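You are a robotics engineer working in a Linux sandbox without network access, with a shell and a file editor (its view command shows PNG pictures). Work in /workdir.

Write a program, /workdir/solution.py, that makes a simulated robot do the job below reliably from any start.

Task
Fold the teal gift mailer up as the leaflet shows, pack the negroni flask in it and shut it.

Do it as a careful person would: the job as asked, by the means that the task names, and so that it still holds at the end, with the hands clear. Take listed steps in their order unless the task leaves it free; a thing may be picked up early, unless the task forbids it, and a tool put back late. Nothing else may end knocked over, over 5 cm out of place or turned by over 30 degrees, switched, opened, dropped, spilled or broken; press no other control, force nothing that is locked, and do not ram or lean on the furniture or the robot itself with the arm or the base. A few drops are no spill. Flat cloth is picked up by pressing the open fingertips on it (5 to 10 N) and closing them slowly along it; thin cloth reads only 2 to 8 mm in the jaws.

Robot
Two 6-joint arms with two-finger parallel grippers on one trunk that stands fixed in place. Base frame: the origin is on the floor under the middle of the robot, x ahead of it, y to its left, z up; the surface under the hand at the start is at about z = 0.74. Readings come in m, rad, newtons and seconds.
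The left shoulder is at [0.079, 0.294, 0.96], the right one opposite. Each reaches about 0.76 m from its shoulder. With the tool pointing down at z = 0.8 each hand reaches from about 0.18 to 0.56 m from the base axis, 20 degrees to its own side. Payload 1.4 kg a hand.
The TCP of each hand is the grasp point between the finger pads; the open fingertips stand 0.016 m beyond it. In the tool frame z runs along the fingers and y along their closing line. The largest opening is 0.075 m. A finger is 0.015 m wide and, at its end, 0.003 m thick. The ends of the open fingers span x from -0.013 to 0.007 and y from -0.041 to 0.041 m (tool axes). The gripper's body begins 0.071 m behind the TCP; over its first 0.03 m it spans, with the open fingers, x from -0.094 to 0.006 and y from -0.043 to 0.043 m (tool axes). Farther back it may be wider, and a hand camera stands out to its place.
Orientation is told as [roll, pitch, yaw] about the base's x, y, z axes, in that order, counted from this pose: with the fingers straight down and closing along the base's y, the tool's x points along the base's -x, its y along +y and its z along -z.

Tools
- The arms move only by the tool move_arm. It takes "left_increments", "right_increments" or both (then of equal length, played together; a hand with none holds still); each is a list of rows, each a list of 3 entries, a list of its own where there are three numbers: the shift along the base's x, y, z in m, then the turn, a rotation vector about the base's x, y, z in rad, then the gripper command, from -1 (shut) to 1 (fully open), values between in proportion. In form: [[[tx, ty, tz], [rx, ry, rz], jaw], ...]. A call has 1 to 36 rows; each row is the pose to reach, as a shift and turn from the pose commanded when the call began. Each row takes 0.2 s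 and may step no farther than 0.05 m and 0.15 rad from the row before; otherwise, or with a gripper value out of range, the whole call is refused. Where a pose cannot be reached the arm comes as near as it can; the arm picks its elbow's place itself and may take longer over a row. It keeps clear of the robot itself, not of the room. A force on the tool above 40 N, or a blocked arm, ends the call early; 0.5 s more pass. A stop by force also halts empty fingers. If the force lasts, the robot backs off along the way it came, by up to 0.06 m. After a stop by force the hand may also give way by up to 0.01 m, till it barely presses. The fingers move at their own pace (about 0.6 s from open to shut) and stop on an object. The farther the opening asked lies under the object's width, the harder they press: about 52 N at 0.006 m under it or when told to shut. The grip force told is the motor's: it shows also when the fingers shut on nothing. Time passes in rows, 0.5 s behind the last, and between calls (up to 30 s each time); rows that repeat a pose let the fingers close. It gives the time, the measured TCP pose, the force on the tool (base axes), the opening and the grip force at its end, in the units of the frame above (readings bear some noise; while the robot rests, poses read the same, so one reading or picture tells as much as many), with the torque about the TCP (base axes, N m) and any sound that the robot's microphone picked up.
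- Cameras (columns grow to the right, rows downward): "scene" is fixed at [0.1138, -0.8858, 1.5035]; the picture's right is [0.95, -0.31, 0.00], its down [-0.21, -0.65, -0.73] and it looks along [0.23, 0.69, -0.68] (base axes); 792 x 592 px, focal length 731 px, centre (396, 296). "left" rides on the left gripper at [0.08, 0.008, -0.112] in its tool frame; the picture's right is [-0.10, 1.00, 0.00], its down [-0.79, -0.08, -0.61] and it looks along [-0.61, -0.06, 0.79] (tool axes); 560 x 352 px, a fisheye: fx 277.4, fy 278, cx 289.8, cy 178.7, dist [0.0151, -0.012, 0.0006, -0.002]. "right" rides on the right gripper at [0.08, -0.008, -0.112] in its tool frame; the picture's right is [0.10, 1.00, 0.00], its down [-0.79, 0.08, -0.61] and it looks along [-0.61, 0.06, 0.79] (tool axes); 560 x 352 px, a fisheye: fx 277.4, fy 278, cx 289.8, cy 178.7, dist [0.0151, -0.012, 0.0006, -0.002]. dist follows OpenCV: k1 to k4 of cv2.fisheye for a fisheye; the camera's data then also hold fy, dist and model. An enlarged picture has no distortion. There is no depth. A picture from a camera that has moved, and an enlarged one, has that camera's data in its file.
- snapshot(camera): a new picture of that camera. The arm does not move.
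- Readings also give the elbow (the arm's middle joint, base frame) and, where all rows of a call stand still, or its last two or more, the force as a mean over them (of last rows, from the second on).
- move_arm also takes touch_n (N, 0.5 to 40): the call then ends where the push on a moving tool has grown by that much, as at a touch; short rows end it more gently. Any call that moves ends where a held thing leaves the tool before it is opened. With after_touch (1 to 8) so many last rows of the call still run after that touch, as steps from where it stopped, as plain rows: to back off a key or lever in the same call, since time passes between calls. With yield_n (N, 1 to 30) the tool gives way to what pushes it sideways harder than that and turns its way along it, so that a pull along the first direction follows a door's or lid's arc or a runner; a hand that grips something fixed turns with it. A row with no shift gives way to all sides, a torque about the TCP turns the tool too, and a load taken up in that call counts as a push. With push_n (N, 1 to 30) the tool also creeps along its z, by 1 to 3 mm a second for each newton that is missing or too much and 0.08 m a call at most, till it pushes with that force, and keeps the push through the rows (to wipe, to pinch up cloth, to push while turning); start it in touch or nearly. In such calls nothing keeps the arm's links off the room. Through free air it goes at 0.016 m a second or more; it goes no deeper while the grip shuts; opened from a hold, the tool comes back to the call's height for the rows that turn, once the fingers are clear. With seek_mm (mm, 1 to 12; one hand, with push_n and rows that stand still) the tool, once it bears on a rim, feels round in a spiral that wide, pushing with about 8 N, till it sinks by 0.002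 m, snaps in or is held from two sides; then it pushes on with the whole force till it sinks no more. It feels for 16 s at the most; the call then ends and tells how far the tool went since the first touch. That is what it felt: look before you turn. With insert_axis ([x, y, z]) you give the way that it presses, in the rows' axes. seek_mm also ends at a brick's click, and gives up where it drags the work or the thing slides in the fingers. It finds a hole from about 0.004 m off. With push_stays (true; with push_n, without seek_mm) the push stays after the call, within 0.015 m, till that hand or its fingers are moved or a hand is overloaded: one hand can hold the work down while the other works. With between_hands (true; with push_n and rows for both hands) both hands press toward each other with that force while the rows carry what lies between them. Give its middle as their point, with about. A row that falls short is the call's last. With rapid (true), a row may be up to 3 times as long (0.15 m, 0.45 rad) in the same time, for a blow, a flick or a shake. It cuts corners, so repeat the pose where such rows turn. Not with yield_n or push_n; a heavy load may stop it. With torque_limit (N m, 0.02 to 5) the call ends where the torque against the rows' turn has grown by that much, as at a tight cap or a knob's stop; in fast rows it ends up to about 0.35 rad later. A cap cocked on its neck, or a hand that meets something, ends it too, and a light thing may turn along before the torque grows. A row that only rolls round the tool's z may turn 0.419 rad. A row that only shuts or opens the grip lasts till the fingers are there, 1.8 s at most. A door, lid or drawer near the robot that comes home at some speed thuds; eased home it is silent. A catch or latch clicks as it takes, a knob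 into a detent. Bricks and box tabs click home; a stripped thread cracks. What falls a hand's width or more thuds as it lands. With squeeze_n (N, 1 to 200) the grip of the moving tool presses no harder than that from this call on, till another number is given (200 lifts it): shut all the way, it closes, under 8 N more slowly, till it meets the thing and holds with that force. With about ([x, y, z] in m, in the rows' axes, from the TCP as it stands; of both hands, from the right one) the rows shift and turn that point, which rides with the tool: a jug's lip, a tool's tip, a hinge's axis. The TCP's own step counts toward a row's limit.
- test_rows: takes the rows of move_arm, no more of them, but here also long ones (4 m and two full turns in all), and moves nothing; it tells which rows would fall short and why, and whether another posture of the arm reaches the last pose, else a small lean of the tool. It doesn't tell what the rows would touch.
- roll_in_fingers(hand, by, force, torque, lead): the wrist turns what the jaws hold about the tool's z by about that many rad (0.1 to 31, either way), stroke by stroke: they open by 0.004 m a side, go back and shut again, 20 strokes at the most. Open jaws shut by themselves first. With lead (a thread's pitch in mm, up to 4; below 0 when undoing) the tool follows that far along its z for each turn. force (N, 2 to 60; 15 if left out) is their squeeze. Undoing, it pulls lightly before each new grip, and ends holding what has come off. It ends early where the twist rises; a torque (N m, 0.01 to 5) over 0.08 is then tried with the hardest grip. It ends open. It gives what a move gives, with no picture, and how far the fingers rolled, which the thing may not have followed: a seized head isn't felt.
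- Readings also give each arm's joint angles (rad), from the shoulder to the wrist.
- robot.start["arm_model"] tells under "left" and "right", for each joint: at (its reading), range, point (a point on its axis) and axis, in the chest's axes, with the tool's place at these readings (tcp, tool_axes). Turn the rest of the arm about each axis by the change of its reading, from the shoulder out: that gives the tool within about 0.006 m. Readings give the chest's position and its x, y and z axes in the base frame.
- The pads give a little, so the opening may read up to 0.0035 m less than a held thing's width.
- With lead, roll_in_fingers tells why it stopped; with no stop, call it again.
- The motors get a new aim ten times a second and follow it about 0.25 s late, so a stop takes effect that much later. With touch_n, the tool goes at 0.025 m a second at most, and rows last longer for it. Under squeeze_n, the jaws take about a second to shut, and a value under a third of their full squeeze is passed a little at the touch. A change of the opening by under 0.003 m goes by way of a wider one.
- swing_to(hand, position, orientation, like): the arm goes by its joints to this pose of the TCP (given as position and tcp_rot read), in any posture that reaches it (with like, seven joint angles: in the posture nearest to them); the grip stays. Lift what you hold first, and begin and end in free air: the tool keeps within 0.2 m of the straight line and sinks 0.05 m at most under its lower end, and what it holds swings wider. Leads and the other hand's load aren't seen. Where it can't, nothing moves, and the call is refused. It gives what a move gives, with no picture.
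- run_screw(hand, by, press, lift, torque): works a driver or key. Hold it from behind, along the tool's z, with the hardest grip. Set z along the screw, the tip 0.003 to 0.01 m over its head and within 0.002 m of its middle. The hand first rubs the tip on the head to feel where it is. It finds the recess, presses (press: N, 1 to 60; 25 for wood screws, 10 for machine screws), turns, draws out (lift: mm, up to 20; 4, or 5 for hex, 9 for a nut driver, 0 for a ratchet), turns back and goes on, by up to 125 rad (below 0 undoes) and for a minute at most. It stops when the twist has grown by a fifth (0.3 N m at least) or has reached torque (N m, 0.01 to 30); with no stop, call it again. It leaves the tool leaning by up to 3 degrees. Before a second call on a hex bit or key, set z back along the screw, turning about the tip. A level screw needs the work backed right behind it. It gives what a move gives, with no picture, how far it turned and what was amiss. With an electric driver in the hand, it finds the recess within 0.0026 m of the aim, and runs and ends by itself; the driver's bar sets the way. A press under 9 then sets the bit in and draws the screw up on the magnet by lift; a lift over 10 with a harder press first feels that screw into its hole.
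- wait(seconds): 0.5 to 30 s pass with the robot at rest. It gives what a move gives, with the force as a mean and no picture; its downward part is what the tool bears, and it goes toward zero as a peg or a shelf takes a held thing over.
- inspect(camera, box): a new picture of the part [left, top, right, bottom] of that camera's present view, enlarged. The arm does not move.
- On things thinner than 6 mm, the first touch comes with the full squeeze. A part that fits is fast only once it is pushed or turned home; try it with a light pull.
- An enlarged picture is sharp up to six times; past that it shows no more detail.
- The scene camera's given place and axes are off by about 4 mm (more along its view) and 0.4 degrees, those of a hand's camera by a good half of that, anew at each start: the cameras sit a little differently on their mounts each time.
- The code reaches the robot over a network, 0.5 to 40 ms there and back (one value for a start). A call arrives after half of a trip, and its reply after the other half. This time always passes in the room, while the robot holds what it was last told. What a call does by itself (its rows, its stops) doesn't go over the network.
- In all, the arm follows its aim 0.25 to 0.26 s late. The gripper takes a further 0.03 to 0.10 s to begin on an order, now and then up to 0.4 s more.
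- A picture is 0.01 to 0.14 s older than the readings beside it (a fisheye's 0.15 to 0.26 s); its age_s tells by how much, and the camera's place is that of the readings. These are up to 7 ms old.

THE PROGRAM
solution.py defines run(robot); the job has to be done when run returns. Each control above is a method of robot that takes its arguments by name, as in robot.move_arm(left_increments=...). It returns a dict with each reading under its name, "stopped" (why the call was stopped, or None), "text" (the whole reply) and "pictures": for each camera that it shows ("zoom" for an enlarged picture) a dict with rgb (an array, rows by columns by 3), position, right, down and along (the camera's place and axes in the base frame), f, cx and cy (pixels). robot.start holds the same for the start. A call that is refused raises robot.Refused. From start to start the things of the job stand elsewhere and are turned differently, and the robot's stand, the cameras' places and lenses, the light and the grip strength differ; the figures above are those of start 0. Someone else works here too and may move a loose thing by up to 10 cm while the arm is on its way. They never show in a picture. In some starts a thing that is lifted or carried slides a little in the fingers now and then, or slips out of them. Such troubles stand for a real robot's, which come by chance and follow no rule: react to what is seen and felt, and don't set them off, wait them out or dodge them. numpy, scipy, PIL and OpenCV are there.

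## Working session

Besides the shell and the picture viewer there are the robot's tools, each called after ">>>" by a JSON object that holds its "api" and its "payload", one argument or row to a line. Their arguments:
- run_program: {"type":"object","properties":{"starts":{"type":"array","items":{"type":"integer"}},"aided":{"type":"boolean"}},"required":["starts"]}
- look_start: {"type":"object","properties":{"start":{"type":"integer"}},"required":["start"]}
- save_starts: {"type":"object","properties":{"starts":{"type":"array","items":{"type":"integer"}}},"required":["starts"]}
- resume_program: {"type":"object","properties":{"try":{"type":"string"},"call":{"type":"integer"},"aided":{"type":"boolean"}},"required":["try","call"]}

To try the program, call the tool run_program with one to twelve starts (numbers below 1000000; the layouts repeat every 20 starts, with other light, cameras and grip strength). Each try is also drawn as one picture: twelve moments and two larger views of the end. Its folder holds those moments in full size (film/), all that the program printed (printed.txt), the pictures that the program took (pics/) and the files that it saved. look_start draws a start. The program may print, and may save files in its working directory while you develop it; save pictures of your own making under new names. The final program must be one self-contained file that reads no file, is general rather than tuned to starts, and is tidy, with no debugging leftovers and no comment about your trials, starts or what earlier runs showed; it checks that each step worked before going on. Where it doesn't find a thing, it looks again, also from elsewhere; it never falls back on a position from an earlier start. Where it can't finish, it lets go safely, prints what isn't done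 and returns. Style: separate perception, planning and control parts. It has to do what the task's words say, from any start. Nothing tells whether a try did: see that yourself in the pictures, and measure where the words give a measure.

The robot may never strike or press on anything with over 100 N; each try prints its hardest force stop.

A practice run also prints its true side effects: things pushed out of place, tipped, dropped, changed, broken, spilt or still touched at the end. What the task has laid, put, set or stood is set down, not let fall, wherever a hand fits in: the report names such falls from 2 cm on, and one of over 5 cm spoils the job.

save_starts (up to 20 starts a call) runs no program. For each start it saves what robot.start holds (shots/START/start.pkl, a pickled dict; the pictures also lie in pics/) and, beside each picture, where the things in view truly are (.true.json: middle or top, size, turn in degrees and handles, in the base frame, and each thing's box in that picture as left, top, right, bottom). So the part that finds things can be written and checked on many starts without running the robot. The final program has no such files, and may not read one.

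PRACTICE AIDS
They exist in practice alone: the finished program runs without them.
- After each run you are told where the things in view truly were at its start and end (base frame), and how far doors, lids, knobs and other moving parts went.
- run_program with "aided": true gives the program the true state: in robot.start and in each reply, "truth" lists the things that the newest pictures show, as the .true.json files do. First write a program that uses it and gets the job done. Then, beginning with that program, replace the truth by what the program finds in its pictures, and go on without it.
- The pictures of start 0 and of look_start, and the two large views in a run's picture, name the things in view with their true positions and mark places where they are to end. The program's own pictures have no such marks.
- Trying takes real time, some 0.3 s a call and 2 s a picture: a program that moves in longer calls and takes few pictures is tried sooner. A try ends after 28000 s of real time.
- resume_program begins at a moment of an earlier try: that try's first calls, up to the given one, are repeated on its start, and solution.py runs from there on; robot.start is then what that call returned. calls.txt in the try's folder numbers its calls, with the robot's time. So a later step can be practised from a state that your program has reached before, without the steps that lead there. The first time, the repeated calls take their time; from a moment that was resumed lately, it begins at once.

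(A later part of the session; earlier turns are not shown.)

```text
truly, at the start (base frame, m): teal gift mailer middle [0.351, -0.052, 0.741], turned -58.0 degrees; negroni flask middle [0.486, 0.235, 0.753], turned -9.0 degrees; teal gift mailer inside top [0.354, -0.05, 0.743], turned -58.0 degrees; teal gift mailer front wall middle [0.282, -0.095, 0.741], turned to 0.0 degrees (shut 90.0, open 0.0); teal gift mailer right front ear middle [0.344, -0.19, 0.741], turned to -0.0 degrees (shut 90.0, open 0.0); teal gift mailer right outer wall middle [0.415, -0.154, 0.741], turned to -0.0 degrees (shut 90.0, open 0.0); teal gift mailer left inner wall middle [0.254, 0.103, 0.741], turned to 0.0 degrees (shut 90.0, open 0.0); teal gift mailer left wall top middle [0.27, 0.077, 0.741], turned to 0.0 degrees (shut 90.0, open 0.0); teal gift mailer left back ear middle [0.359, 0.087, 0.741], turned to 0.0 degrees (shut 90.0, open 0.0); teal gift mailer back wall middle [0.42, -0.008, 0.741], turned to -0.0 degrees (shut 90.0, open 0.0); teal gift mailer right wall top middle [0.432, -0.18, 0.741], turned to 0.0 degrees (shut 90.0, open 0.0); teal gift mailer left outer wall middle [0.287, 0.051, 0.741], turned to -0.0 degrees (shut 90.0, open 0.0); teal gift mailer left front ear middle [0.223, 0.002, 0.741], turned to -0.0 degrees (shut 90.0, open 0.0); teal gift mailer right back ear middle [0.479, -0.105, 0.741], turned to 0.0 degrees (shut 90.0, open 0.0); teal gift mailer right inner wall middle [0.448, -0.206, 0.741], turned to 0.0 degrees (shut 90.0, open 0.0); teal gift mailer left lid wing middle [0.434, 0.121, 0.741], turned to 0.0 degrees (shut 90.0, open 0.0)
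truly, at the end (base frame, m): teal gift mailer right wall top middle [0.388, -0.019, 0.796], turned to 93.7 degrees (shut 90.0, open 0.0); teal gift mailer left wall top middle [0.386, 0.161, 0.797], turned to 83.8 degrees (shut 90.0, open 0.0); teal gift mailer right lid wing middle [0.39, -0.012, 0.774], turned to 87.7 degrees (shut 90.0, open 0.0); teal gift mailer right outer wall middle [0.388, -0.023, 0.769], turned to 89.5 degrees (shut 90.0, open 0.0); teal gift mailer right inner wall middle [0.388, -0.016, 0.769], turned to 86.6 degrees (shut 90.0, open 0.0); teal gift mailer left lid wing middle [0.389, 0.153, 0.774], turned to 88.9 degrees (shut 90.0, open 0.0); teal gift mailer left outer wall middle [0.386, 0.165, 0.769], turned to 89.5 degrees (shut 90.0, open 0.0); teal gift mailer left inner wall middle [0.386, 0.157, 0.77], turned to 95.4 degrees (shut 90.0, open 0.0); teal gift mailer lid middle [0.389, 0.071, 0.794], turned to 93.3 degrees (shut 90.0, open 0.0); teal gift mailer front wall middle [0.333, 0.07, 0.769], turned to 89.0 degrees (shut 90.0, open 0.0); teal gift mailer tuck flap middle [0.337, 0.071, 0.768], turned to 86.0 degrees (shut 90.0, open 0.0); teal gift mailer back wall middle [0.441, 0.071, 0.769], turned to 89.2 degrees (shut 90.0, open 0.0)
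truly, parts that move: teal gift mailer front wall turns from 90 (shut) to 0 (open) degrees: 0 at the start, 0 to 141.9 on the way, 89 at the end; teal gift mailer right front ear turns from 90 (shut) to 0 (open) degrees: -0 at the start, -14.8 to 143.1 on the way, 89.5 at the end; teal gift mailer right outer wall turns from 90 (shut) to 0 (open) degrees: -0 at the start, -0.1 to 90.5 on the way, 89.5 at the end; teal gift mailer left inner wall turns from 90 (shut) to 0 (open) degrees: 0 at the start, -1.6 to 108 on the way, 95.4 at the end; teal gift mailer left wall top turns from 90 (shut) to 0 (open) degrees: 0 at the start, -1.6 to 95.7 on the way, 83.8 at the end; teal gift mailer left back ear turns from 90 (shut) to 0 (open) degrees: 0 at the start, -7.8 to 143.5 on the way, 89.4 at the end; teal gift mailer back wall turns from 90 (shut) to 0 (open) degrees: -0 at the start, -0 to 137 on the way, 89.2 at the end; teal gift mailer right wall top turns from 90 (shut) to 0 (open) degrees: 0 at the start, 0 to 95.8 on the way, 93.7 at the end
The mailer is folded, packed and shut.

start 119: the program ran to its end; ended at 771 s after 458 calls; force stops 0; side effects: none; picture: runs/092_start119/film.png
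truly, at the start (base frame, m): teal gift mailer middle [0.297, -0.099, 0.741], turned -123.0 degrees; negroni flask middle [0.605, 0.027, 0.753], turned 45.0 degrees; teal gift mailer inside top [0.301, -0.102, 0.743], turned -123.0 degrees; teal gift mailer right back ear middle [0.303, -0.238, 0.741], turned to 0.0 degrees (shut 90.0, open 0.0); teal gift mailer right lid wing middle [0.379, -0.273, 0.741], turned to 0.0 degrees (shut 90.0, open 0.0); teal gift mailer back wall middle [0.366, -0.144, 0.741], turned to -0.0 degrees (shut 90.0, open 0.0); teal gift mailer lid middle [0.433, -0.187, 0.741], turned to -0.0 degrees (shut 90.0, open 0.0); teal gift mailer right outer wall middle [0.232, -0.201, 0.741], turned to -0.0 degrees (shut 90.0, open 0.0); teal gift mailer left front ear middle [0.291, 0.039, 0.741], turned to -0.0 degrees (shut 90.0, open 0.0); teal gift mailer right wall top middle [0.215, -0.227, 0.741], turned to 0.0 degrees (shut 90.0, open 0.0); teal gift mailer left inner wall middle [0.396, 0.054, 0.741], turned to 0.0 degrees (shut 90.0, open 0.0); teal gift mailer left wall top middle [0.379, 0.028, 0.741], turned to 0.0 degrees (shut 90.0, open 0.0); teal gift mailer right inner wall middle [0.199, -0.253, 0.741], turned to 0.0 degrees (shut 90.0, open 0.0); teal gift mailer left outer wall middle [0.363, 0.002, 0.741], turned to -0.0 degrees (shut 90.0, open 0.0); teal gift mailer tuck flap middle [0.497, -0.228, 0.741], turned to -0.0 degrees (shut 90.0, open 0.0); teal gift mailer right front ear middle [0.169, -0.152, 0.741], turned to -0.0 degrees (shut 90.0, open 0.0)
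truly, at the end (base frame, m): teal gift mailer right wall top middle [0.392, -0.037, 0.796], turned to 89.8 degrees (shut 90.0, open 0.0); teal gift mailer left wall top middle [0.382, 0.143, 0.797], turned to 84.0 degrees (shut 90.0, open 0.0); teal gift mailer right lid wing middle [0.392, -0.03, 0.774], turned to 88.2 degrees (shut 90.0, open 0.0); teal gift mailer right outer wall middle [0.392, -0.041, 0.769], turned to 89.5 degrees (shut 90.0, open 0.0); teal gift mailer left lid wing middle [0.383, 0.135, 0.774], turned to 88.9 degrees (shut 90.0, open 0.0); teal gift mailer right inner wall middle [0.391, -0.034, 0.769], turned to 90.1 degrees (shut 90.0, open 0.0); teal gift mailer left outer wall middle [0.382, 0.146, 0.769], turned to 89.5 degrees (shut 90.0, open 0.0); teal gift mailer left inner wall middle [0.383, 0.139, 0.77], turned to 95.2 degrees (shut 90.0, open 0.0); teal gift mailer lid middle [0.387, 0.053, 0.794], turned to 91.4 degrees (shut 90.0, open 0.0); teal gift mailer front wall middle [0.332, 0.05, 0.769], turned to 88.1 degrees (shut 90.0, open 0.0); teal gift mailer tuck flap middle [0.336, 0.05, 0.768], turned to 88.1 degrees (shut 90.0, open 0.0)
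truly, parts that move: teal gift mailer right back ear turns from 90 (shut) to 0 (open) degrees: 0 at the start, -3.7 to 143.9 on the way, 89.4 at the end; teal gift mailer right lid wing turns from 90 (shut) to 0 (open) degrees: 0 at the start, 0 to 152.6 on the way, 88.2 at the end; teal gift mailer back wall turns from 90 (shut) to 0 (open) degrees: -0 at the start, -0.4 to 137.1 on the way, 91.2 at the end; teal gift mailer lid turns from 90 (shut) to 0 (open) degrees: -0 at the start, -13 to 91.4 on the way, 91.4 at the end; teal gift mailer right outer wall turns from 90 (shut) to 0 (open) degrees: -0 at the start, -0.2 to 90.5 on the way, 89.5 at the end; teal gift mailer left front ear turns from 90 (shut) to 0 (open) degrees: -0 at the start, -16.6 to 138.4 on the way, 89.4 at the end; teal gift mailer right wall top turns from 90 (shut) to 0 (open) degrees: 0 at the start, 0 to 98.1 on the way, 89.8 at the end; teal gift mailer left inner wall turns from 90 (shut) to 0 (open) degrees: 0 at the start, -1.6 to 108.4 on the way, 95.2 at the end
The mailer is folded, packed and shut.
```

```bash
cd /workdir && ls runs/092_start107 runs/092_start107/film && ls runs/092_start107/pics | tail -20 && for d in runs/092_*; do echo $d; cat $d/printed.txt; grep -c -i click $d/calls.txt; done; tail -5 runs/092_start107/calls.txt | cut -c1-300
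```

```text
runs/092_start107:
calls.txt
film
film.png
pics
printed.txt
solution.py

runs/092_start107/film:
00_0s.png
01_38s.png
02_60s.png
03_90s.png
04_132s.png
05_170s.png
06_257s.png
07_325s.png
08_451s.png
09_619s.png
10_691s.png
11_792s.png
470_left.json
470_left.png
471_right.json
471_right.png
476_left.json
476_left.png
477_right.json
477_right.png
487_left.json
487_left.png
488_right.json
488_right.png
501_left.json
501_left.png
502_right.json
502_right.png
537_left.json
537_left.png
538_right.json
538_right.png
runs/092_start102
The mailer is folded, packed and shut.
0
runs/092_start103
The mailer is folded, packed and shut.
0
runs/092_start106
The mailer is folded, packed and shut.
0
runs/092_start107
The mailer is folded, packed and shut.
0
runs/092_start111
The mailer is folded, packed and shut.
0
runs/092_start112
The mailer is folded, packed and shut.
0
runs/092_start114
The mailer is folded, packed and shut.
0
runs/092_start116
The mailer is folded, packed and shut.
0
runs/092_start117
The mailer is folded, packed and shut.
0
runs/092_start119
The mailer is folded, packed and shut.
0
484 786.2 s move_arm
485 788.4 s move_arm
486 791.9 s move_arm
487 792.3 s snapshot
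488 792.3 s snapshot
```

View /workdir/runs/092_start107/film.png

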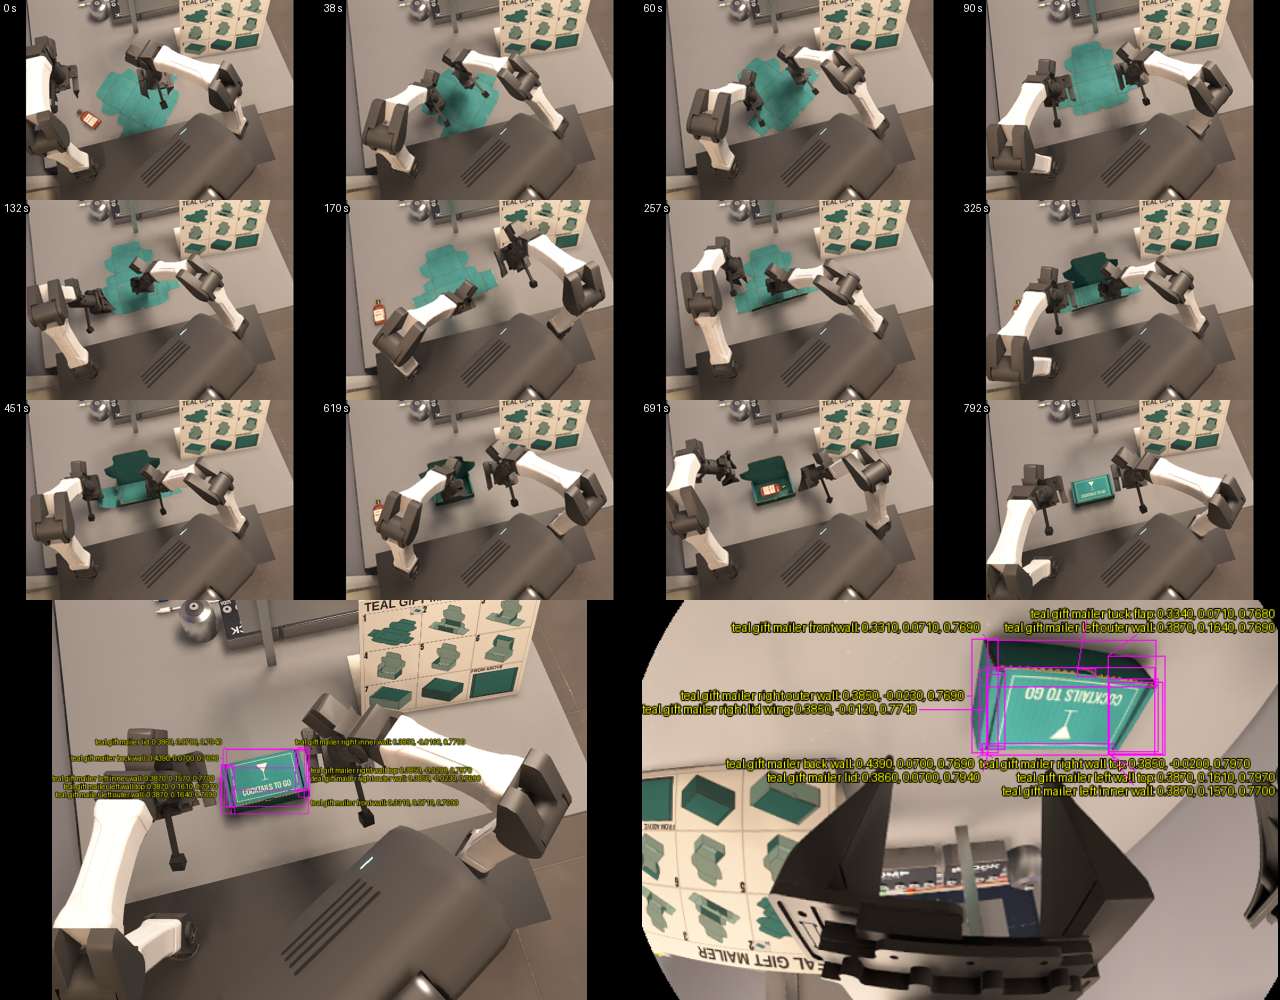

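```bash
cd /workdir && cat src/70_job.py | head -420
```

```text
class Job:
    """The steps of the leaflet, each looked at afterwards and repeated if it did not take."""

    TRIES = 4
    SET_TIME = 4

    def __init__(self, robot):
        self.robot = robot
        self.arms = {s: ArmModel(robot.start, s) for s in SIDES}
        self.motion = Motion(robot, self.arms)
        self.servos = self.motion.servos
        self.calibration = Calibration(self.arms, robot.start["pictures"]["scene"])
        self.mailer, self.flask, self.table = Mailer(FLAT_PLACE), None, None
        self.places, self.packed = None, False
        self.droop = dict.fromkeys(SIDES, 0.0)

    def steps(self):
        return ([("find the blank", self.meet_blank, ()), ("move the flask aside", self.park_flask, ()),
                 ("pull the blank into reach", self.bring_blank, ()), ("measure the arms", self.calibrate, ()),
                 ("raise the front wall", self.raise_wall, ("front",)),
                 ("crease the front wall", self.crease_front, ()),
                 ("raise the back wall", self.raise_wall, ("back",))]
                + [(f"fold the {NAME[s]} ears in", self.fold_ears, (s,)) for s in SIDES]
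                + [(f"roll the {NAME[s]} wall over", self.roll_side, (s,)) for s in SIDES]
                + [("pack the flask", self.pack_flask, ())]
                + [(f"fold the lid's {NAME[s]} wing", self.fold_wing, (s,)) for s in (RIGHT, LEFT)]
                + [("fold the tuck flap", self.fold_flap, ()), ("shut the lid", self.shut_lid, ())])

    # ---- moves in the mailer's frame ----

    def frame_for(self, side):
        """The mailer's frame, raised by the mm that this hand's fingertips were felt to hang too low."""
        return self.mailer.frame @ shift(0, 0, self.droop[side] * MM)

    def placed(self, ways):
        return {s: [goal.moved(self.frame_for(s)) for goal in aims] for s, aims in ways.items()}

    def go(self, ways, *speeds, **options):
        self.motion.path(self.placed(ways), *speeds, **options)

    def travel(self, ways):
        self.go(ways, 0.13, 0.7)

    def push(self, ways, most=10):
        self.motion.follow(self.placed(ways), most)

    def swing(self, goals):
        self.motion.swing({s: goal.moved(self.mailer.frame) for s, goal in goals.items()})

    def off_by(self, side, goal):
        """How far (mm) the fingertips are from an aim, in its own terms."""
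        return ((inv(self.frame_for(side)) @ self.servos[side].tip()) - goal.tip)[:3, 3] * (1, side, 1) / MM

    def lift(self, side, height=85, opening=0):
        now = self.servos[side].aim()
        self.motion.path({side: [Aim(shift(0, 0, z * MM) @ now.tip, max(now.opening, opening))
                                 for z in (6, height)]}, 0.12)

    def bear(self, side, force):
        self.motion.bear({side: self.mailer.frame[:3, :3] @ force})

    def hold(self, side, newtons, drag=(0, 0)):
        """Press down on what lies under the fingertips, and drag at it."""
        self.motion.feel_down([side])
        self.bear(side, (*drag, -newtons))

    def check_pinch(self, side):
        if not 0.001 < self.servos[side].read_opening < 0.0045:
            raise Failed("the fingers missed the card")

    def let_set(self, times=1):
        self.robot.wait(seconds=times * self.SET_TIME)

    def retreat(self):
        """Set down what is held, let go, and draw each hand back."""
        for servo in self.servos.values():
            servo.relax()
        with suppress(Failed):
            if self.holds_flask():
                self.set_flask_down(FULL_OPENING)
        for side, servo in self.servos.items():
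            tip, slack = servo.tip(), 0.012 if servo.read_opening > 0.001 else 0
            opening = min(max(servo.read_opening + slack, servo.opening), FULL_OPENING)
            rise = max(0, TABLE_Z + 0.11 - tip[2, 3])
            for back in (-0.05 * tip[:3, 2], np.array([0.01, side * 0.02, 0.04])):
                way = [shift(*step) @ tip for step in ((0, 0, 0), back, (*back[:2], max(back[2], rise)))]
                with suppress(Failed):
                    self.motion.path({side: [Aim(spot, opening) for spot in way]}, squeeze_n=200)
                    break

    # ---- looking ----

    def sight(self, view):
        hands = [part for s, servo in self.servos.items()
                 for name, part in hand_solids(servo.tip(), servo.read_opening).items()
                 if s != view.side or name not in ("camera", "bracket", "motor")]
        return Sight(view, self.calibration.camera(view), hands)

    def look(self, *sides):
        return [self.sight(view) for view in self.motion.look(*sides)]

    def survey(self, guesses=(), doubtful=(), sides=SIDES):
        """Look at the mailer and take over its place and its folds."""
        guesses = [self.mailer, *guesses]
        for rise in (0, 0.025, 0.05):
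            self.swing({s: lookout(s, self.packed).moved(shift(0, 0, rise)) for s in sides})
            sights = self.look(*sides)
            if rise and self.mailer.folds["back"] < 20:
                place = find_blank(sights)
                guesses += [] if place is None else [Mailer(place, self.mailer.folds)]
            mailer, agreement = MailerFit(sights).find(guesses, doubtful)
            if agreement > 0.6:
                self.mailer = mailer
                return sights
            doubtful = CREASES
        raise Failed("the mailer cannot be made out")

    def fold(self, action, wanted, least, doubtful=None, sprung=(), confirmed=lambda: True):
        """Do an action until the creases stand at the least angles, a little less for each repeat.

        It should give the wanted angles; sprung lists others that it may leave.
        """
        for repeat in range(self.TRIES):
            before = self.mailer
            try:
                action()
            except Failed:
                self.retreat()
            self.survey([*map(self.mailer.folded, (wanted, *sprung)), before], doubtful or list(wanted))
            folded = all(self.mailer.folds[crease] >= angle - 1.5 * repeat for crease, angle in least.items())
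            if folded and confirmed():
                return
        raise Failed("the card does not stay folded")

    # ---- getting ready ----

    def sight_blank(self, sights):
        """Hand the views of the flat blank to the calibration."""
        for sight in sights:
            if not self.calibration.add(sight.view):
                place = find_blank([sight])
                if place is not None:
                    self.calibration.add(sight.view, place)

    def meet_blank(self):
        sights = [self.sight(self.motion.view(s, self.robot.start)) for s in (0, *SIDES)]
        for y in (0.0, -0.1, 0.1, None):
            place = find_blank(sights)
            if place is not None:
                break
            if y is None:
                raise Failed("no flat blank is in sight")
            self.mailer = Mailer((FLAT_PLACE[0], y, 0))
            self.swing({s: lookout(s).moved(shift(0, 0, 0.06)) for s in SIDES})
            sights = self.look(0, *SIDES)
        self.calibration.new_place(place)
        self.sight_blank(sights)
        self.calibration.solve()
        self.mailer = Mailer((np.clip(place[0] + 0.03, 0.33, 0.39), np.clip(place[1], -0.08, 0.08), 0))
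        for key in ((0, 100, 130, (0, -5, 10)), (-10, 105, 90, (60, -10, 20))):
            self.swing({s: aim(s, *key, 75) for s in SIDES})
            sights += self.look(*SIDES)
            self.sight_blank(sights[-2:])
            self.calibration.solve()
        self.mailer = Mailer(self.calibration.places[-1])
        self.seek_flask(sights)
        self.table = Table([sight.from_camera(self.calibration.camera(sight.view))
                            for sight in sights if sight.view.side], self.mailer, self.flask)

    def bring_blank(self):
        for attempt in range(self.TRIES + 2):
            middle = on_table((max(self.mailer.place[0], 0.37), max(self.mailer.place[1], -0.05), 0))
            self.motion.swing({s: lookout(s).moved(middle) for s in SIDES})
            sights = self.look(*SIDES)
            place = find_blank(sights)
            if place is None:
                place = find_blank(sights + self.look(0))
            if place is None:
                raise Failed("the blank is out of sight")
            self.mailer = Mailer(MailerFit(sights).find([Mailer(place)], ())[0].place)
            if self.lies_at(self.places.flat, 0.8 + 0.15 * attempt):
                return
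            try:
                self.drag_blank()
            except Failed:
                self.retreat()
        raise Failed("the blank does not follow the fingers")

    def drag_blank(self):
        """Slide the blank along under two fingertips."""
        touches, frames, end = plan_drag(self.mailer.place, self.places.flat, self.arms[LEFT].points[0])
        self.swing({s: touches[s].moved(shift(0, 0, 0.035)) for s in SIDES})
        self.go({s: [touches[s]] for s in SIDES})
        self.motion.feel_down(SIDES)
        self.motion.bear({s: (0, 0, -8) for s in SIDES})
        for frame in frames[1:]:
            self.motion.slide({s: frame @ touches[s].tip for s in SIDES}, 8, 0.0045 if frame is frames[-1] else 0.02)
        self.motion.bear({s: (0, 0, -3) for s in SIDES})
        self.motion.path({s: [Aim(shift(0, 0, z) @ self.servos[s].tip()) for z in (0.008, 0.05)] for s in SIDES})
        self.mailer = Mailer(end)

    def calibrate(self):
        middle = on_table(0.6 * FLAT_PLACE + 0.4 * self.places.flat)
        for _ in range(self.TRIES):
            self.calibration.new_place(self.mailer.place)
            self.sight_blank(self.look(0, *SIDES))
            for left, right in zip(calibration_aims(LEFT), calibration_aims(RIGHT)):
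                self.motion.swing({LEFT: left.moved(middle), RIGHT: right.moved(middle)})
                self.sight_blank(self.look(*SIDES))
            agreeing = self.calibration.solve()
            self.survey()
            if agreeing >= 11:
                return
        raise Failed("the views of the blank disagree")

    # ---- the flask ----

    @staticmethod
    def spot_flask(sights):
        return next((flask for flask in map(find_flask, sights) if flask is not None), None)

    def seek_flask(self, sights):
        """Look over the table until the flask is found; the views are added to the sights."""
        for x, y, yaw in ((0.4, 0.28, 0), (0.48, 0.15, -10), (0.3, 0.3, -20), (0.36, 0.15, 30)):
            self.motion.swing({LEFT: aim(LEFT, 0, 0, 215, (yaw, -20, 0), 75).moved(on_table((x, y, 0))),
                               RIGHT: lookout(RIGHT, True).moved(on_table(FLAT_PLACE * (1, -1, 0)))})
            sights += self.look(0, LEFT)
            self.flask = self.spot_flask(sights[::-1])
            if self.flask is not None:
                return
        raise Failed("the flask is out of sight")

    def coax_flask(self):
        """Slide the flask into reach under a fingertip."""
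        over, way = plan_coaxing(self.arms[LEFT], self.flask)
        self.motion.swing({LEFT: over.moved(shift(0, 0, 0.04))})
        self.motion.path({LEFT: [over]})
        self.motion.feel_down([LEFT])
        self.motion.bear({LEFT: (0, 0, -6)})
        self.motion.slide({LEFT: shift(*way) @ self.servos[LEFT].tip()}, 6, 0.02)
        self.servos[LEFT].relax()
        self.lift(LEFT, 40)
        self.flask = shift(*way) @ self.flask

    def holds_flask(self):
        return self.servos[LEFT].opening == 0 and abs(self.servos[LEFT].read_opening - FLASK_WIDTH) < 0.006

    def take_flask(self, planner, goal):
        """Look at the flask from above it until it is where it was thought to be, then grip it."""
        def plan(flask):
            return planner(self.arms[LEFT], self.table, flask, goal)

        for _ in range(2 * self.TRIES):
            if self.flask is None:
                self.seek_flask([])
            planned = plan(self.flask)
            if planned is None:
                self.coax_flask()
                continue
            thought = self.flask @ planned[0]
            self.motion.swing({LEFT: flask_hover(thought)})
            self.flask = self.spot_flask(self.look(LEFT))
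            planned = None if self.flask is None else plan(self.flask)
            if planned is not None:
                moved = gap(self.flask @ planned[0], thought)
                if np.linalg.norm(moved[:3]) < 0.02 and np.linalg.norm(moved[3:]) < 0.4:
                    break
        else:
            raise Failed("the flask cannot be gripped")
        take, self.flask = self.flask @ planned[0], None
        self.motion.path({LEFT: [Aim(shift(0, 0, 0.035) @ take, FULL_OPENING)]}, 0.12)
        self.motion.follow({LEFT: [Aim(shift(0, 0, 0.01) @ take, FULL_OPENING)]}, 4)
        if self.servos[LEFT].miss()[2] > 0.006:
            raise Failed("a finger met the flask")
        self.motion.path({LEFT: [Aim(take, FULL_OPENING), Aim(take)]}, 0.04, squeeze_n=200)
        if not self.holds_flask():
            raise Failed("the fingers missed the flask")
        return planned

    def set_flask_down(self, opening):
        self.motion.feel_down([LEFT], 0.004, 6, 30, carrying=True)
        self.servos[LEFT].relax()
        end = shift(0, 0, 0.001) @ self.servos[LEFT].tip()
        self.motion.path({LEFT: [Aim(shift(0, 0, z) @ end, opening) for z in (0, 0, 0.04)]})
        return end

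    def park_flask(self):
        site, spots = plan_site(self.table, self.arms[LEFT].points[0])
        self.places = Places(site, self.table)
        spots = spots_to_pack_from(self.arms[LEFT], self.table, spots, self.places.lid)
        enough = min(0.022, *(flask_room(spot, site, self.table) for spot in spots)) - 0.012
        for _ in range(self.TRIES + 2):
            if self.flask is not None and flask_room(self.flask, site, self.table) > enough:
                return
            try:
                _, way = self.take_flask(plan_parking, spots)
                self.motion.path({LEFT: way}, 0.1, carrying=True)
                self.motion.path({LEFT: [flask_hover(self.set_flask_down(FULL_OPENING))]}, 0.12)
                self.flask = self.spot_flask(self.look(LEFT))
            except Failed:
                self.retreat()
        raise Failed("the flask stays in the way")

    def flask_inside(self, sights):
        floor = self.mailer.frame @ shift(0, 0, THICK)
        for sight in sights:
            flask = find_flask(sight, floor, (0.075, 0.11))
            if flask is not None:
                ends = apply(inv(floor) @ flask, [(FLASK_FOOT, 0, 0), (FLASK_CAP, 0, 0)])
                return (np.abs(ends[:, :2]) < (0.04, 0.09)).all()
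        return False

    def pack_flask(self):
        self.carry(self.places.lid, 90)
        for _ in range(self.TRIES):
            self.swing({s: aside(s) for s in SIDES})
            try:
                self.lay_flask_in(*self.take_flask(plan_packing, self.mailer))
                inside = self.flask_inside(self.look(LEFT))
                self.travel({LEFT: [aim(LEFT, -70, 110, 125, (60, -10, 10), 75)]})
            except Failed:
                inside = False
                self.retreat()
            self.packed = self.flask_inside(self.survey()) or inside
            if self.packed:
                return
        raise Failed("the flask is not in the mailer")

    def lay_flask_in(self, grip, low, high):
        """Carry the flask low to the mailer, see that it still sits right in the fingers, and set it in."""
        self.motion.path({LEFT: low}, 0.1, carrying=True)
        if not self.holds_flask():
            raise Failed("the flask has slipped out")
        ground = self.servos[LEFT].tip() @ inv(grip)
        held = find_flask(self.look(LEFT)[0], ground, (0.13, 0.06))
        if held is not None and abs((inv(ground) @ held)[0, 3]) > 0.014:
            self.motion.path({LEFT: low[::-1]}, 0.1, carrying=True)
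            raise Failed("the flask has slid in the fingers")
        self.motion.path({LEFT: high}, 0.13, carrying=True)
        self.set_flask_down(0.066)
        self.travel({LEFT: [aim(LEFT, -8, 0, 80, (90, -7, 5), 66), aim(LEFT, -16, 30, 100, (90, -7, 0), 75)]})

    # ---- the tray ----

    def carry(self, place, angle):
        """Move the mailer by its front wall, and leave that wall at an angle."""
        for _ in range(self.TRIES):
            now, before = np.clip(self.mailer.folds["front"], 65, 90), self.mailer
            try:
                self.swing({LEFT: front_grip(now, 85, 36), RIGHT: aside(RIGHT)})
                self.go({LEFT: [front_grip(now, 24, opening) for opening in (36, 0, 0)]}, 0.1)
                self.check_pinch(LEFT)
                self.mailer = Mailer(place, {**before.folds, "front": angle})
                self.go({LEFT: [front_grip(angle, *key) for key in ((24, 0, 1.5), (24, 0), (24, 30), (85, 30))]})
            except Failed:
                self.retreat()
            self.survey([before], ["front"])
            if self.lies_at(place):
                return
        raise Failed("the mailer cannot be moved")

    def lies_at(self, place, slack=1.0):
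        return (np.abs(self.mailer.place - place) / slack < (0.012, 0.018, 7 * DEG)).all()

    def pry(self, side, at, top):
        """Push a pad on the end of a flat panel and lever it up; gives the table's felt height."""
        for _ in range(3):
            self.go({side: [at(0, 10, 25), at(0, 4, 6)]})
            self.motion.feel_down([side], newtons=7)
            self.droop[side] = min(4, self.droop[side] + max(0, self.off_by(side, at(0, 3, 0))[2] - 0.5))
            table = self.off_by(side, at(0, 3, 0))[2]
            self.go({side: [at(0, -4, table - 1, 6)] + [at(0, -4, table - 1.5, 12)] * 2}, 0.04)
            self.go({side: [at(angle, -4, table, 12) for angle in (1, 2, *np.linspace(0, top, 5)[1:])]}, 0.04)
            if self.off_by(side, at(top, -4, table))[1] > -6:
                return table
            self.go({side: [at(top, 6, table + 2), at(top - 4, 16, table)]}, 0.06)
        raise Failed("the card's edge slips off the pad")

    def raise_wall(self, wall):
        ear = (wall + " ear", LEFT)

        def action():
            stroke, at = WallStroke(wall, self.mailer, self.places.walls), pry_ear(wall)
            self.travel({LEFT: [at(0, 10, 45)], RIGHT: over_floor(RIGHT, *stroke.HOLD[wall])})
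            self.hold(RIGHT, 19)
            if self.mailer.folds[ear] < 9:
                table = self.pry(LEFT, at, 38)
                self.robot.wait(seconds=1.5)
                self.go({LEFT: [at(38, 6, table + 2), at(34, 16, table)]}, 0.06)
            self.go({LEFT: [under_ear(wall, 64, 14), under_ear(wall, 58, 4)]}, 0.06)
            self.go({LEFT: stroke.fork()}, 0.04)
            self.go({LEFT: [stroke.clamp()] * 2})
            self.check_pinch(LEFT)
            self.lift(RIGHT, 75)
            self.swing({RIGHT: aside(RIGHT)})
            self.go({LEFT: stroke.rise()}, 0.05, 0.5)
            self.let_set()
            self.go({LEFT: stroke.ease()}, 0.05, 0.5)
            self.mailer = Mailer(stroke.place, self.mailer.folds)
            self.travel({LEFT: [aim(LEFT, TOWARD[wall] * 30 - 20, 205, 110, (0, -5, 25), 26)]})

        self.fold(action, {wall: 65 if wall == "front" else 78}, {wall: 50 if wall == "front" else 66}, [wall, ear])

    def crease_front(self):
        """Bend the front wall far over, so that it stays upright."""
        def action():
            if not self.lies_at(self.places.walls):
                self.carry(self.places.walls, 72)
            self.travel({LEFT: [aim(LEFT, -70, 120, 95, (90, -15, 30))],
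                         RIGHT: over_floor(RIGHT, 38, -5, (90, 1, 35))})
            self.hold(RIGHT, 13, (-4, 0))
            if self.mailer.folds["front ear", LEFT] > 7:
                self.go({LEFT: ear_return()[:-1]}, 0.1)
                self.robot.wait(seconds=2)
                self.go({LEFT: ear_return()[-1:]}, 0.1)
            self.travel({LEFT: [aim(LEFT, -92, 30, 65, (90, -20, 35)), front_push(52, 44, 4)]})
            self.push({LEFT: [front_push(angle, 44, newtons=newtons)
                              for angle, newtons in ((78, 0), (100, 3), (120, 6), (136, 8))]}, 6)
            self.bear(LEFT, (12, 0, -17))
            self.let_set(2)
```

```bash
cd /workdir && python - <<'E'
import glob,cv2,numpy as np
rows=[]
for d in sorted(glob.glob('runs/092_*')):
    f=sorted(glob.glob(d+'/film/*.png'))
    p=sorted(glob.glob(d+'/pics/*_left.png'))
    ims=[cv2.resize(cv2.imread(x),(320,220)) for x in (p[-2],f[-1])]
    im=np.hstack(ims); cv2.putText(im,d[-3:],(5,20),0,0.7,(0,255,255),2); rows.append(im)
cv2.imwrite('/tmp/m.png',np.vstack([np.hstack(rows[i:i+2]) for i in range(0,10,2)]))
E
sed -n 420,700p src/70_job.py
```

```text
            self.let_set(2)
            self.go({LEFT: [front_push(angle, 42, 5) for angle in (135, 115, 95, 75)]
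                     + [aim(LEFT, -75, 110, 95, (90, -15, 30))]})
            self.lift(RIGHT)

        self.fold(action, {"front": 85}, {"front": 81}, ["front"] + [("front ear", s) for s in SIDES])

    def fold_ears(self, side):
        """Push a side's ears in. The last front ear needs most: it cannot ride up over the rising side wall."""
        ears = {wall: (wall + " ear", side) for wall in ("back", "front")}
        least = {ears["back"]: 58, ears["front"]: 58 if side == LEFT else 77}

        def action():
            self.carry(self.places.ears[side], 78)
            self.go({-side: over_floor(-side, -39, 47, (90, 0, 31))}, 0.1)
            self.hold(-side, 15)
            for wall, ear in ears.items():
                if self.mailer.folds[ear] < least[ear]:
                    come, around, leave = ear_ways(side, wall, 6 * (self.mailer.folds[ear] > 58))
                    self.travel({side: come})
                    self.push({side: around})
                    self.let_set()
                    self.travel({side: leave})
            self.lift(-side)

        self.fold(action, dict.fromkeys(ears.values(), 79), least)

    def roll_side(self, side):
        """Raise a side wall, roll it over the ears and latch its tabs in the floor."""
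        outer, top, inner = (("outer", side), ("top", side), ("inner", side))
        loose = self.mailer.folds["outer", -side] < 80

        def action():
            caught_under_ear = self.mailer.folds[outer] < 20 and self.mailer.bend(side) > 33
            self.carry(self.places.sides[side], 90 if loose else 85 if caught_under_ear else 88.5)
            if self.mailer.folds[outer] > 8:
                self.survey(doubtful=[top, inner])
            self.motion.clicks = 0
            if self.mailer.folds[outer] > 78:
                self.travel({side: [roll_pinch(side, z, 38) for z in (90, 40)]})
            else:
                self.roll_over(side, loose)
            if not loose:
                self.let_go(-side)
            self.pinch_side(side)
            self.latch_side(side, loose)
            self.let_go(-side)
            self.seat_side(side)

        square = dict.fromkeys(("front", "back", ("front ear", side), ("back ear", side), outer), 89)
        self.fold(action, {**square, top: 86, inner: 93}, {outer: 80}, ["back", "front", outer],
                  [{outer: 50, top: 42, inner: 62}, {outer: 45, top: 26, inner: 6}], lambda: self.motion.clicks)

    def let_go(self, side):
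        now = self.servos[side].aim()
        if now.tip[2, 3] < TABLE_Z + 0.06:
            opening = 0.04 if self.servos[side].read_opening > 0.001 else 0
            above = shift(-0.015, side * 0.015, TABLE_Z + 0.09 - now.tip[2, 3])
            self.motion.path({side: [Aim(step @ now.tip, opening) for step in (shift(0, 0, 0.002), above)]}, 0.1)

    def prop(self, side, wall, angle, upright):
        self.let_go(side)
        self.go({side: [ear_prop(side, wall, angle, *key) for key in ((40, 45), (40,), (0,), (0,))]}, 0.1)
        self.check_pinch(side)
        self.go({side: [ear_prop(side, wall, part).pressing(8) for part in np.linspace(angle + 1, upright, 4)]})

    def draw_back_by_ear(self, side, angle):
        """Undo the mailer's slide from the propping of its front wall."""
        goal = ear_prop(side, "front", angle).moved(shift(-0.003, 0, 0.001))
        for move in (self.go, self.push):
            if self.off_by(side, goal)[0] > 3:
                move({side: [goal]})

    def ease_back_wall(self, side, angle):
        """Let the propped back wall lean out a little: the side wall's top would catch on its edge."""
        tip = back_wall_opened(self.mailer, angle) @ self.servos[side].tip()
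        self.servos[side].relax()
        self.motion.follow({side: [Aim(tip)] * 2}, 3)

    def roll_over(self, side, loose):
        """Loose walls are set upright on the way, or their ears would stand too high."""
        self.travel({side: [aim(side, -25, 200, 110, (0, -16, 15), 30)],
                     -side: over_floor(-side, -17, 50, (0, -23, 15))})
        self.hold(-side, 17)
        for _ in range(self.TRIES):
            start, bend = self.mailer.folds["outer", side], self.mailer.bend(side)
            if start + bend > 14:
                break
            self.pry_side_up(side)
        else:
            raise Failed("the side wall stays flat")
        come, raising = (reroll_ways if bend > 88 else roll_ways)(side, start)
        self.go({side: come}, 0.1)
        self.push({side: raising})
        if loose:
            self.prop(-side, "front", 79, 97)
            self.draw_back_by_ear(-side, 97)
            self.prop(-side, "back", 74, 92)
            self.ease_back_wall(-side, 4)
        self.push({side: [roll_push(side, 90, *key) for key in ((130, 34, 3, 40), (148, 34, 3, 32))]}, 12)

    def pry_side_up(self, side):
        top, inner, at = ("top", side), ("inner", side), pry_side(side)
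        self.travel({side: [at(0, 10, 40)]})
        table = self.pry(side, at, 40)
        self.go({side: [at(bend, -4, table, newtons) for bend, newtons in ((52, 8), (64, 6), (74, 4))]}, 0.04)
        self.robot.wait(seconds=2)
        self.go({side: [at(60, -4, 0), at(45, -2, 0), at(35, 20, 0)]})
        self.survey([self.mailer.folded({top: 15, inner: 15})], [top], [side])

    def pinch_side(self, side):
        self.push({side: [roll_pinch(side, 20, 32), roll_pinch(side, 10, 38)]}, 6)
        for openings in ((26, 14, 0, 0), (14, 0, 0), (14, 0, 0)):
            self.go({side: [roll_pinch(side, 10, opening) for opening in openings]}, 0.03)
            if 0.006 < self.servos[side].read_opening < 0.0105:
                return
        raise Failed("the side wall does not close over the ears")

    def latch_side(self, side, loose):
        """Wipe down the pinched wall until its tabs click."""
        for wipe, squeeze in enumerate((8, 11, 13, 11)):
            if loose and wipe:
                self.ease_back_wall(-side, 3 if wipe < 3 else -9)
            self.go({side: [roll_pinch(side, 10, 0)] * 5}, squeeze_n=squeeze)
            self.go({side: [roll_pinch(side, z, 0).pressing(share * squeeze)
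                            for z, share in ((8, 1), (6, 1.75), (5, 2), (5, 2))]}, 0.01)
            if self.motion.clicks:
                break
            self.go({side: [roll_pinch(side, z, 13) for z in (6, 6, 6, 10)]}, 0.02, squeeze_n=200)
            self.go({side: [roll_pinch(side, 10, 0)] * 2})
        with suppress(Failed):
            self.go({side: [roll_pinch(side, 5, 0).pressing(7)]})
            self.go({side: [roll_pinch(side, 5, 0).pressing(7)] * 5}, squeeze_n=4)
        self.go({side: [aim(side, u, 89.8, z, (0, -22, 0), opening)
                        for u, z, opening in ((-18, 6, 16), (-18, 9, 60), (-35, 90, 60))]}, squeeze_n=200)

    def seat_side(self, side):
        """Press the latched wall's top level."""
        self.travel({side: [aim(side, u, 89, z, (90, -6, 6)) for u, z in ((-35, 90), (-16, 64))],
                     -side: [lookout(-side)]})
        self.hold(side, 15)
        self.robot.wait(seconds=1)
        self.lift(side, 35)

    # ---- the lid ----

    def fold_wing(self, side):
        """Pinch a wing and bend it so far that it stays square to the lid."""
        def action():
            if not self.lies_at(self.places.lid):
                self.carry(self.places.lid, 90)
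            start = np.clip(self.mailer.folds["wing", side], 0, 85)
            self.travel({side: [aim(side, -25, 150, 170, (90, -8, 35), 60), wing_pinch(side, start, 60, 20, 20)],
                         -side: [aim(-side, -55, 135, 80, (15, -12, 35)), wing_stop(-side, 112, 40)]})
            self.go({side: [wing_pinch(side, start, opening) for opening in (60, 0, 0)],
                     -side: [wing_stop(-side)]}, 0.1)
            self.check_pinch(side)
            angles, place = np.linspace(start, 153, 11)[1:], self.places.lid
            self.go(wing_turn(side, self.mailer, place, zip(angles, np.linspace(0, 1.3, 10).clip(0, 1))))
            self.let_set()
            self.go(wing_turn(side, self.mailer, place, ((140, 0.5), (130, 0), (108, 0), (90, 0))))
            self.go({side: [wing_pinch(side, 90, 30), wing_pinch(side, 90, 30, 0, 50)],
                     -side: [wing_stop(-side), aim(-side, -55, 135, 80, (15, -12, 35))]})
            self.travel({side: [aim(side, -55, 130, 175, (0, -22, 10), 30)]})

        self.fold(action, {("wing", side): 87}, {("wing", side): 81})

    def fold_flap(self):
        def action():
            if not self.lies_at(self.places.lid):
                self.carry(self.places.lid, 90)
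            start = np.clip(self.mailer.folds["flap"], 0, 60)
            self.travel({LEFT: [aim(LEFT, -30, 120, 215, (60, -12, 25), 60), flap_pinch(start, start - 1, 60, off=40)],
                         RIGHT: over_right_wall()})
            self.hold(RIGHT, 12)
            self.go({LEFT: [flap_pinch(start, start - 3, *key) for key in ((60,), (0,), (0, 8))]}, 0.1)
            self.check_pinch(LEFT)
            self.go({LEFT: [flap_pinch(angle, angle + lid - 3, 0, 9, lid=lid)
                            for angle, lid in np.linspace((start, -3), (100, -21), 6)[1:]]})
            self.let_set(2)
            self.go({LEFT: [flap_pinch(62, 57, *key) for key in ((0,), (34,), (34, 0, 40))]})
            self.travel({LEFT: [aim(LEFT, -55, 110, 200, (60, -25, 25), 34)], RIGHT: over_right_wall()[::-1]})

        self.fold(action, {"flap": 55}, {"flap": 45}, sprung=[{"flap": 35}])

    def lower_lid(self, start):
        """Push the lid half shut. Where a wing lands on the held wall, that wall is drawn farther out."""
        keys = ((-6, 17, -6), (5, 17, -8), (20, 17, -12), (35, 19, -16), (47, 24, -18))
        for outward in (5, 9, 12):
            self.bear(RIGHT, (1, -outward, -17))
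            self.push({LEFT: [lid_push(*key) for key in keys if key[0] > start]}, 6)
            if (self.servos[LEFT].miss() @ self.mailer.frame[:3, 0]) < 0.007:
                return
            self.go({LEFT: [lid_push(*keys[2])]})
            start = keys[2][0]
        raise Failed("a wing does not go in")

    def tuck_flap(self):
        """Squeeze the flap in behind the front wall."""
        self.go({LEFT: [lid_corner(47, np.clip(self.mailer.folds["flap"], 45, 75))]})
        self.push({LEFT: [lid_corner(*key) for key in ((47, 75), (47, 95), (47, 110), (49, 116), (53, 116), (58, 115),
                                                       (63, 112), (68, 107, 29), (72, 102, 26))]}, 8)
        for _ in range(3):
            if self.servos[LEFT].miss()[2] > 0.003:
                self.push({LEFT: [lid_corner(73, 102, 25)]}, 11)
        self.push({LEFT: [lid_push(76, 26, 17, 37)]}, 7)

    def shut_lid(self):
        """Tuck the flap in and press the lid home; it stays down only with the flap inside."""
        def action():
            if not self.lies_at(self.places.lid, 1.3) and lid_lean(self.mailer.folds) < 3:
                self.carry(self.places.lid, 90)
            lean = lid_lean(self.mailer.folds)
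            start = min(lean - 1, 40)
            self.travel({LEFT: [aim(LEFT, -40, 100, 230, (70, -15, 30), 72), lid_push(start, -60, 0, 75, 14),
                                lid_push(start, 16, -5, 75, 10)], RIGHT: over_right_wall()})
            self.hold(RIGHT, 12)
            try:
                if lean < 72:
                    self.lower_lid(start)
                    self.tuck_flap()
                self.push({LEFT: [lid_push(80, 24, 6, 52), lid_push(85, 22, 5, 66), lid_push(88, 22, 10)]}, 7)
                self.motion.feel_down([LEFT], 0.002, 6)
                self.bear(LEFT, (-3, 0, -7))
            except Failed:
                self.servos[LEFT].relax()
                self.lift(LEFT, 125, FULL_OPENING)
                raise
            self.let_set(2)
            self.go({LEFT: [lid_push(90, 22, 10, off=10), lid_push(90, 22, 10, off=90)]})
            self.lift(RIGHT, 60)

        self.fold(action, {"back": 91, "lid": 91, "flap": 88}, {"lid": 80},
                  confirmed=lambda: self.mailer.folds["back"] + self.mailer.folds["lid"] > 174)


def run(robot):
    job = Job(robot)
    steps = job.steps()
    for index, (_, step, arguments) in enumerate(steps):
        try:
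            step(*arguments)
        except (Failed, robot.Refused) as trouble:
            print(f"Stopped: {trouble}. Not done: {'; '.join(name for name, _, _ in steps[index:])}.")
            try:
                job.retreat()
            except (Failed, robot.Refused):
                print("The hands could not be drawn back.")
            return
    print("The mailer is folded, packed and shut.")
```

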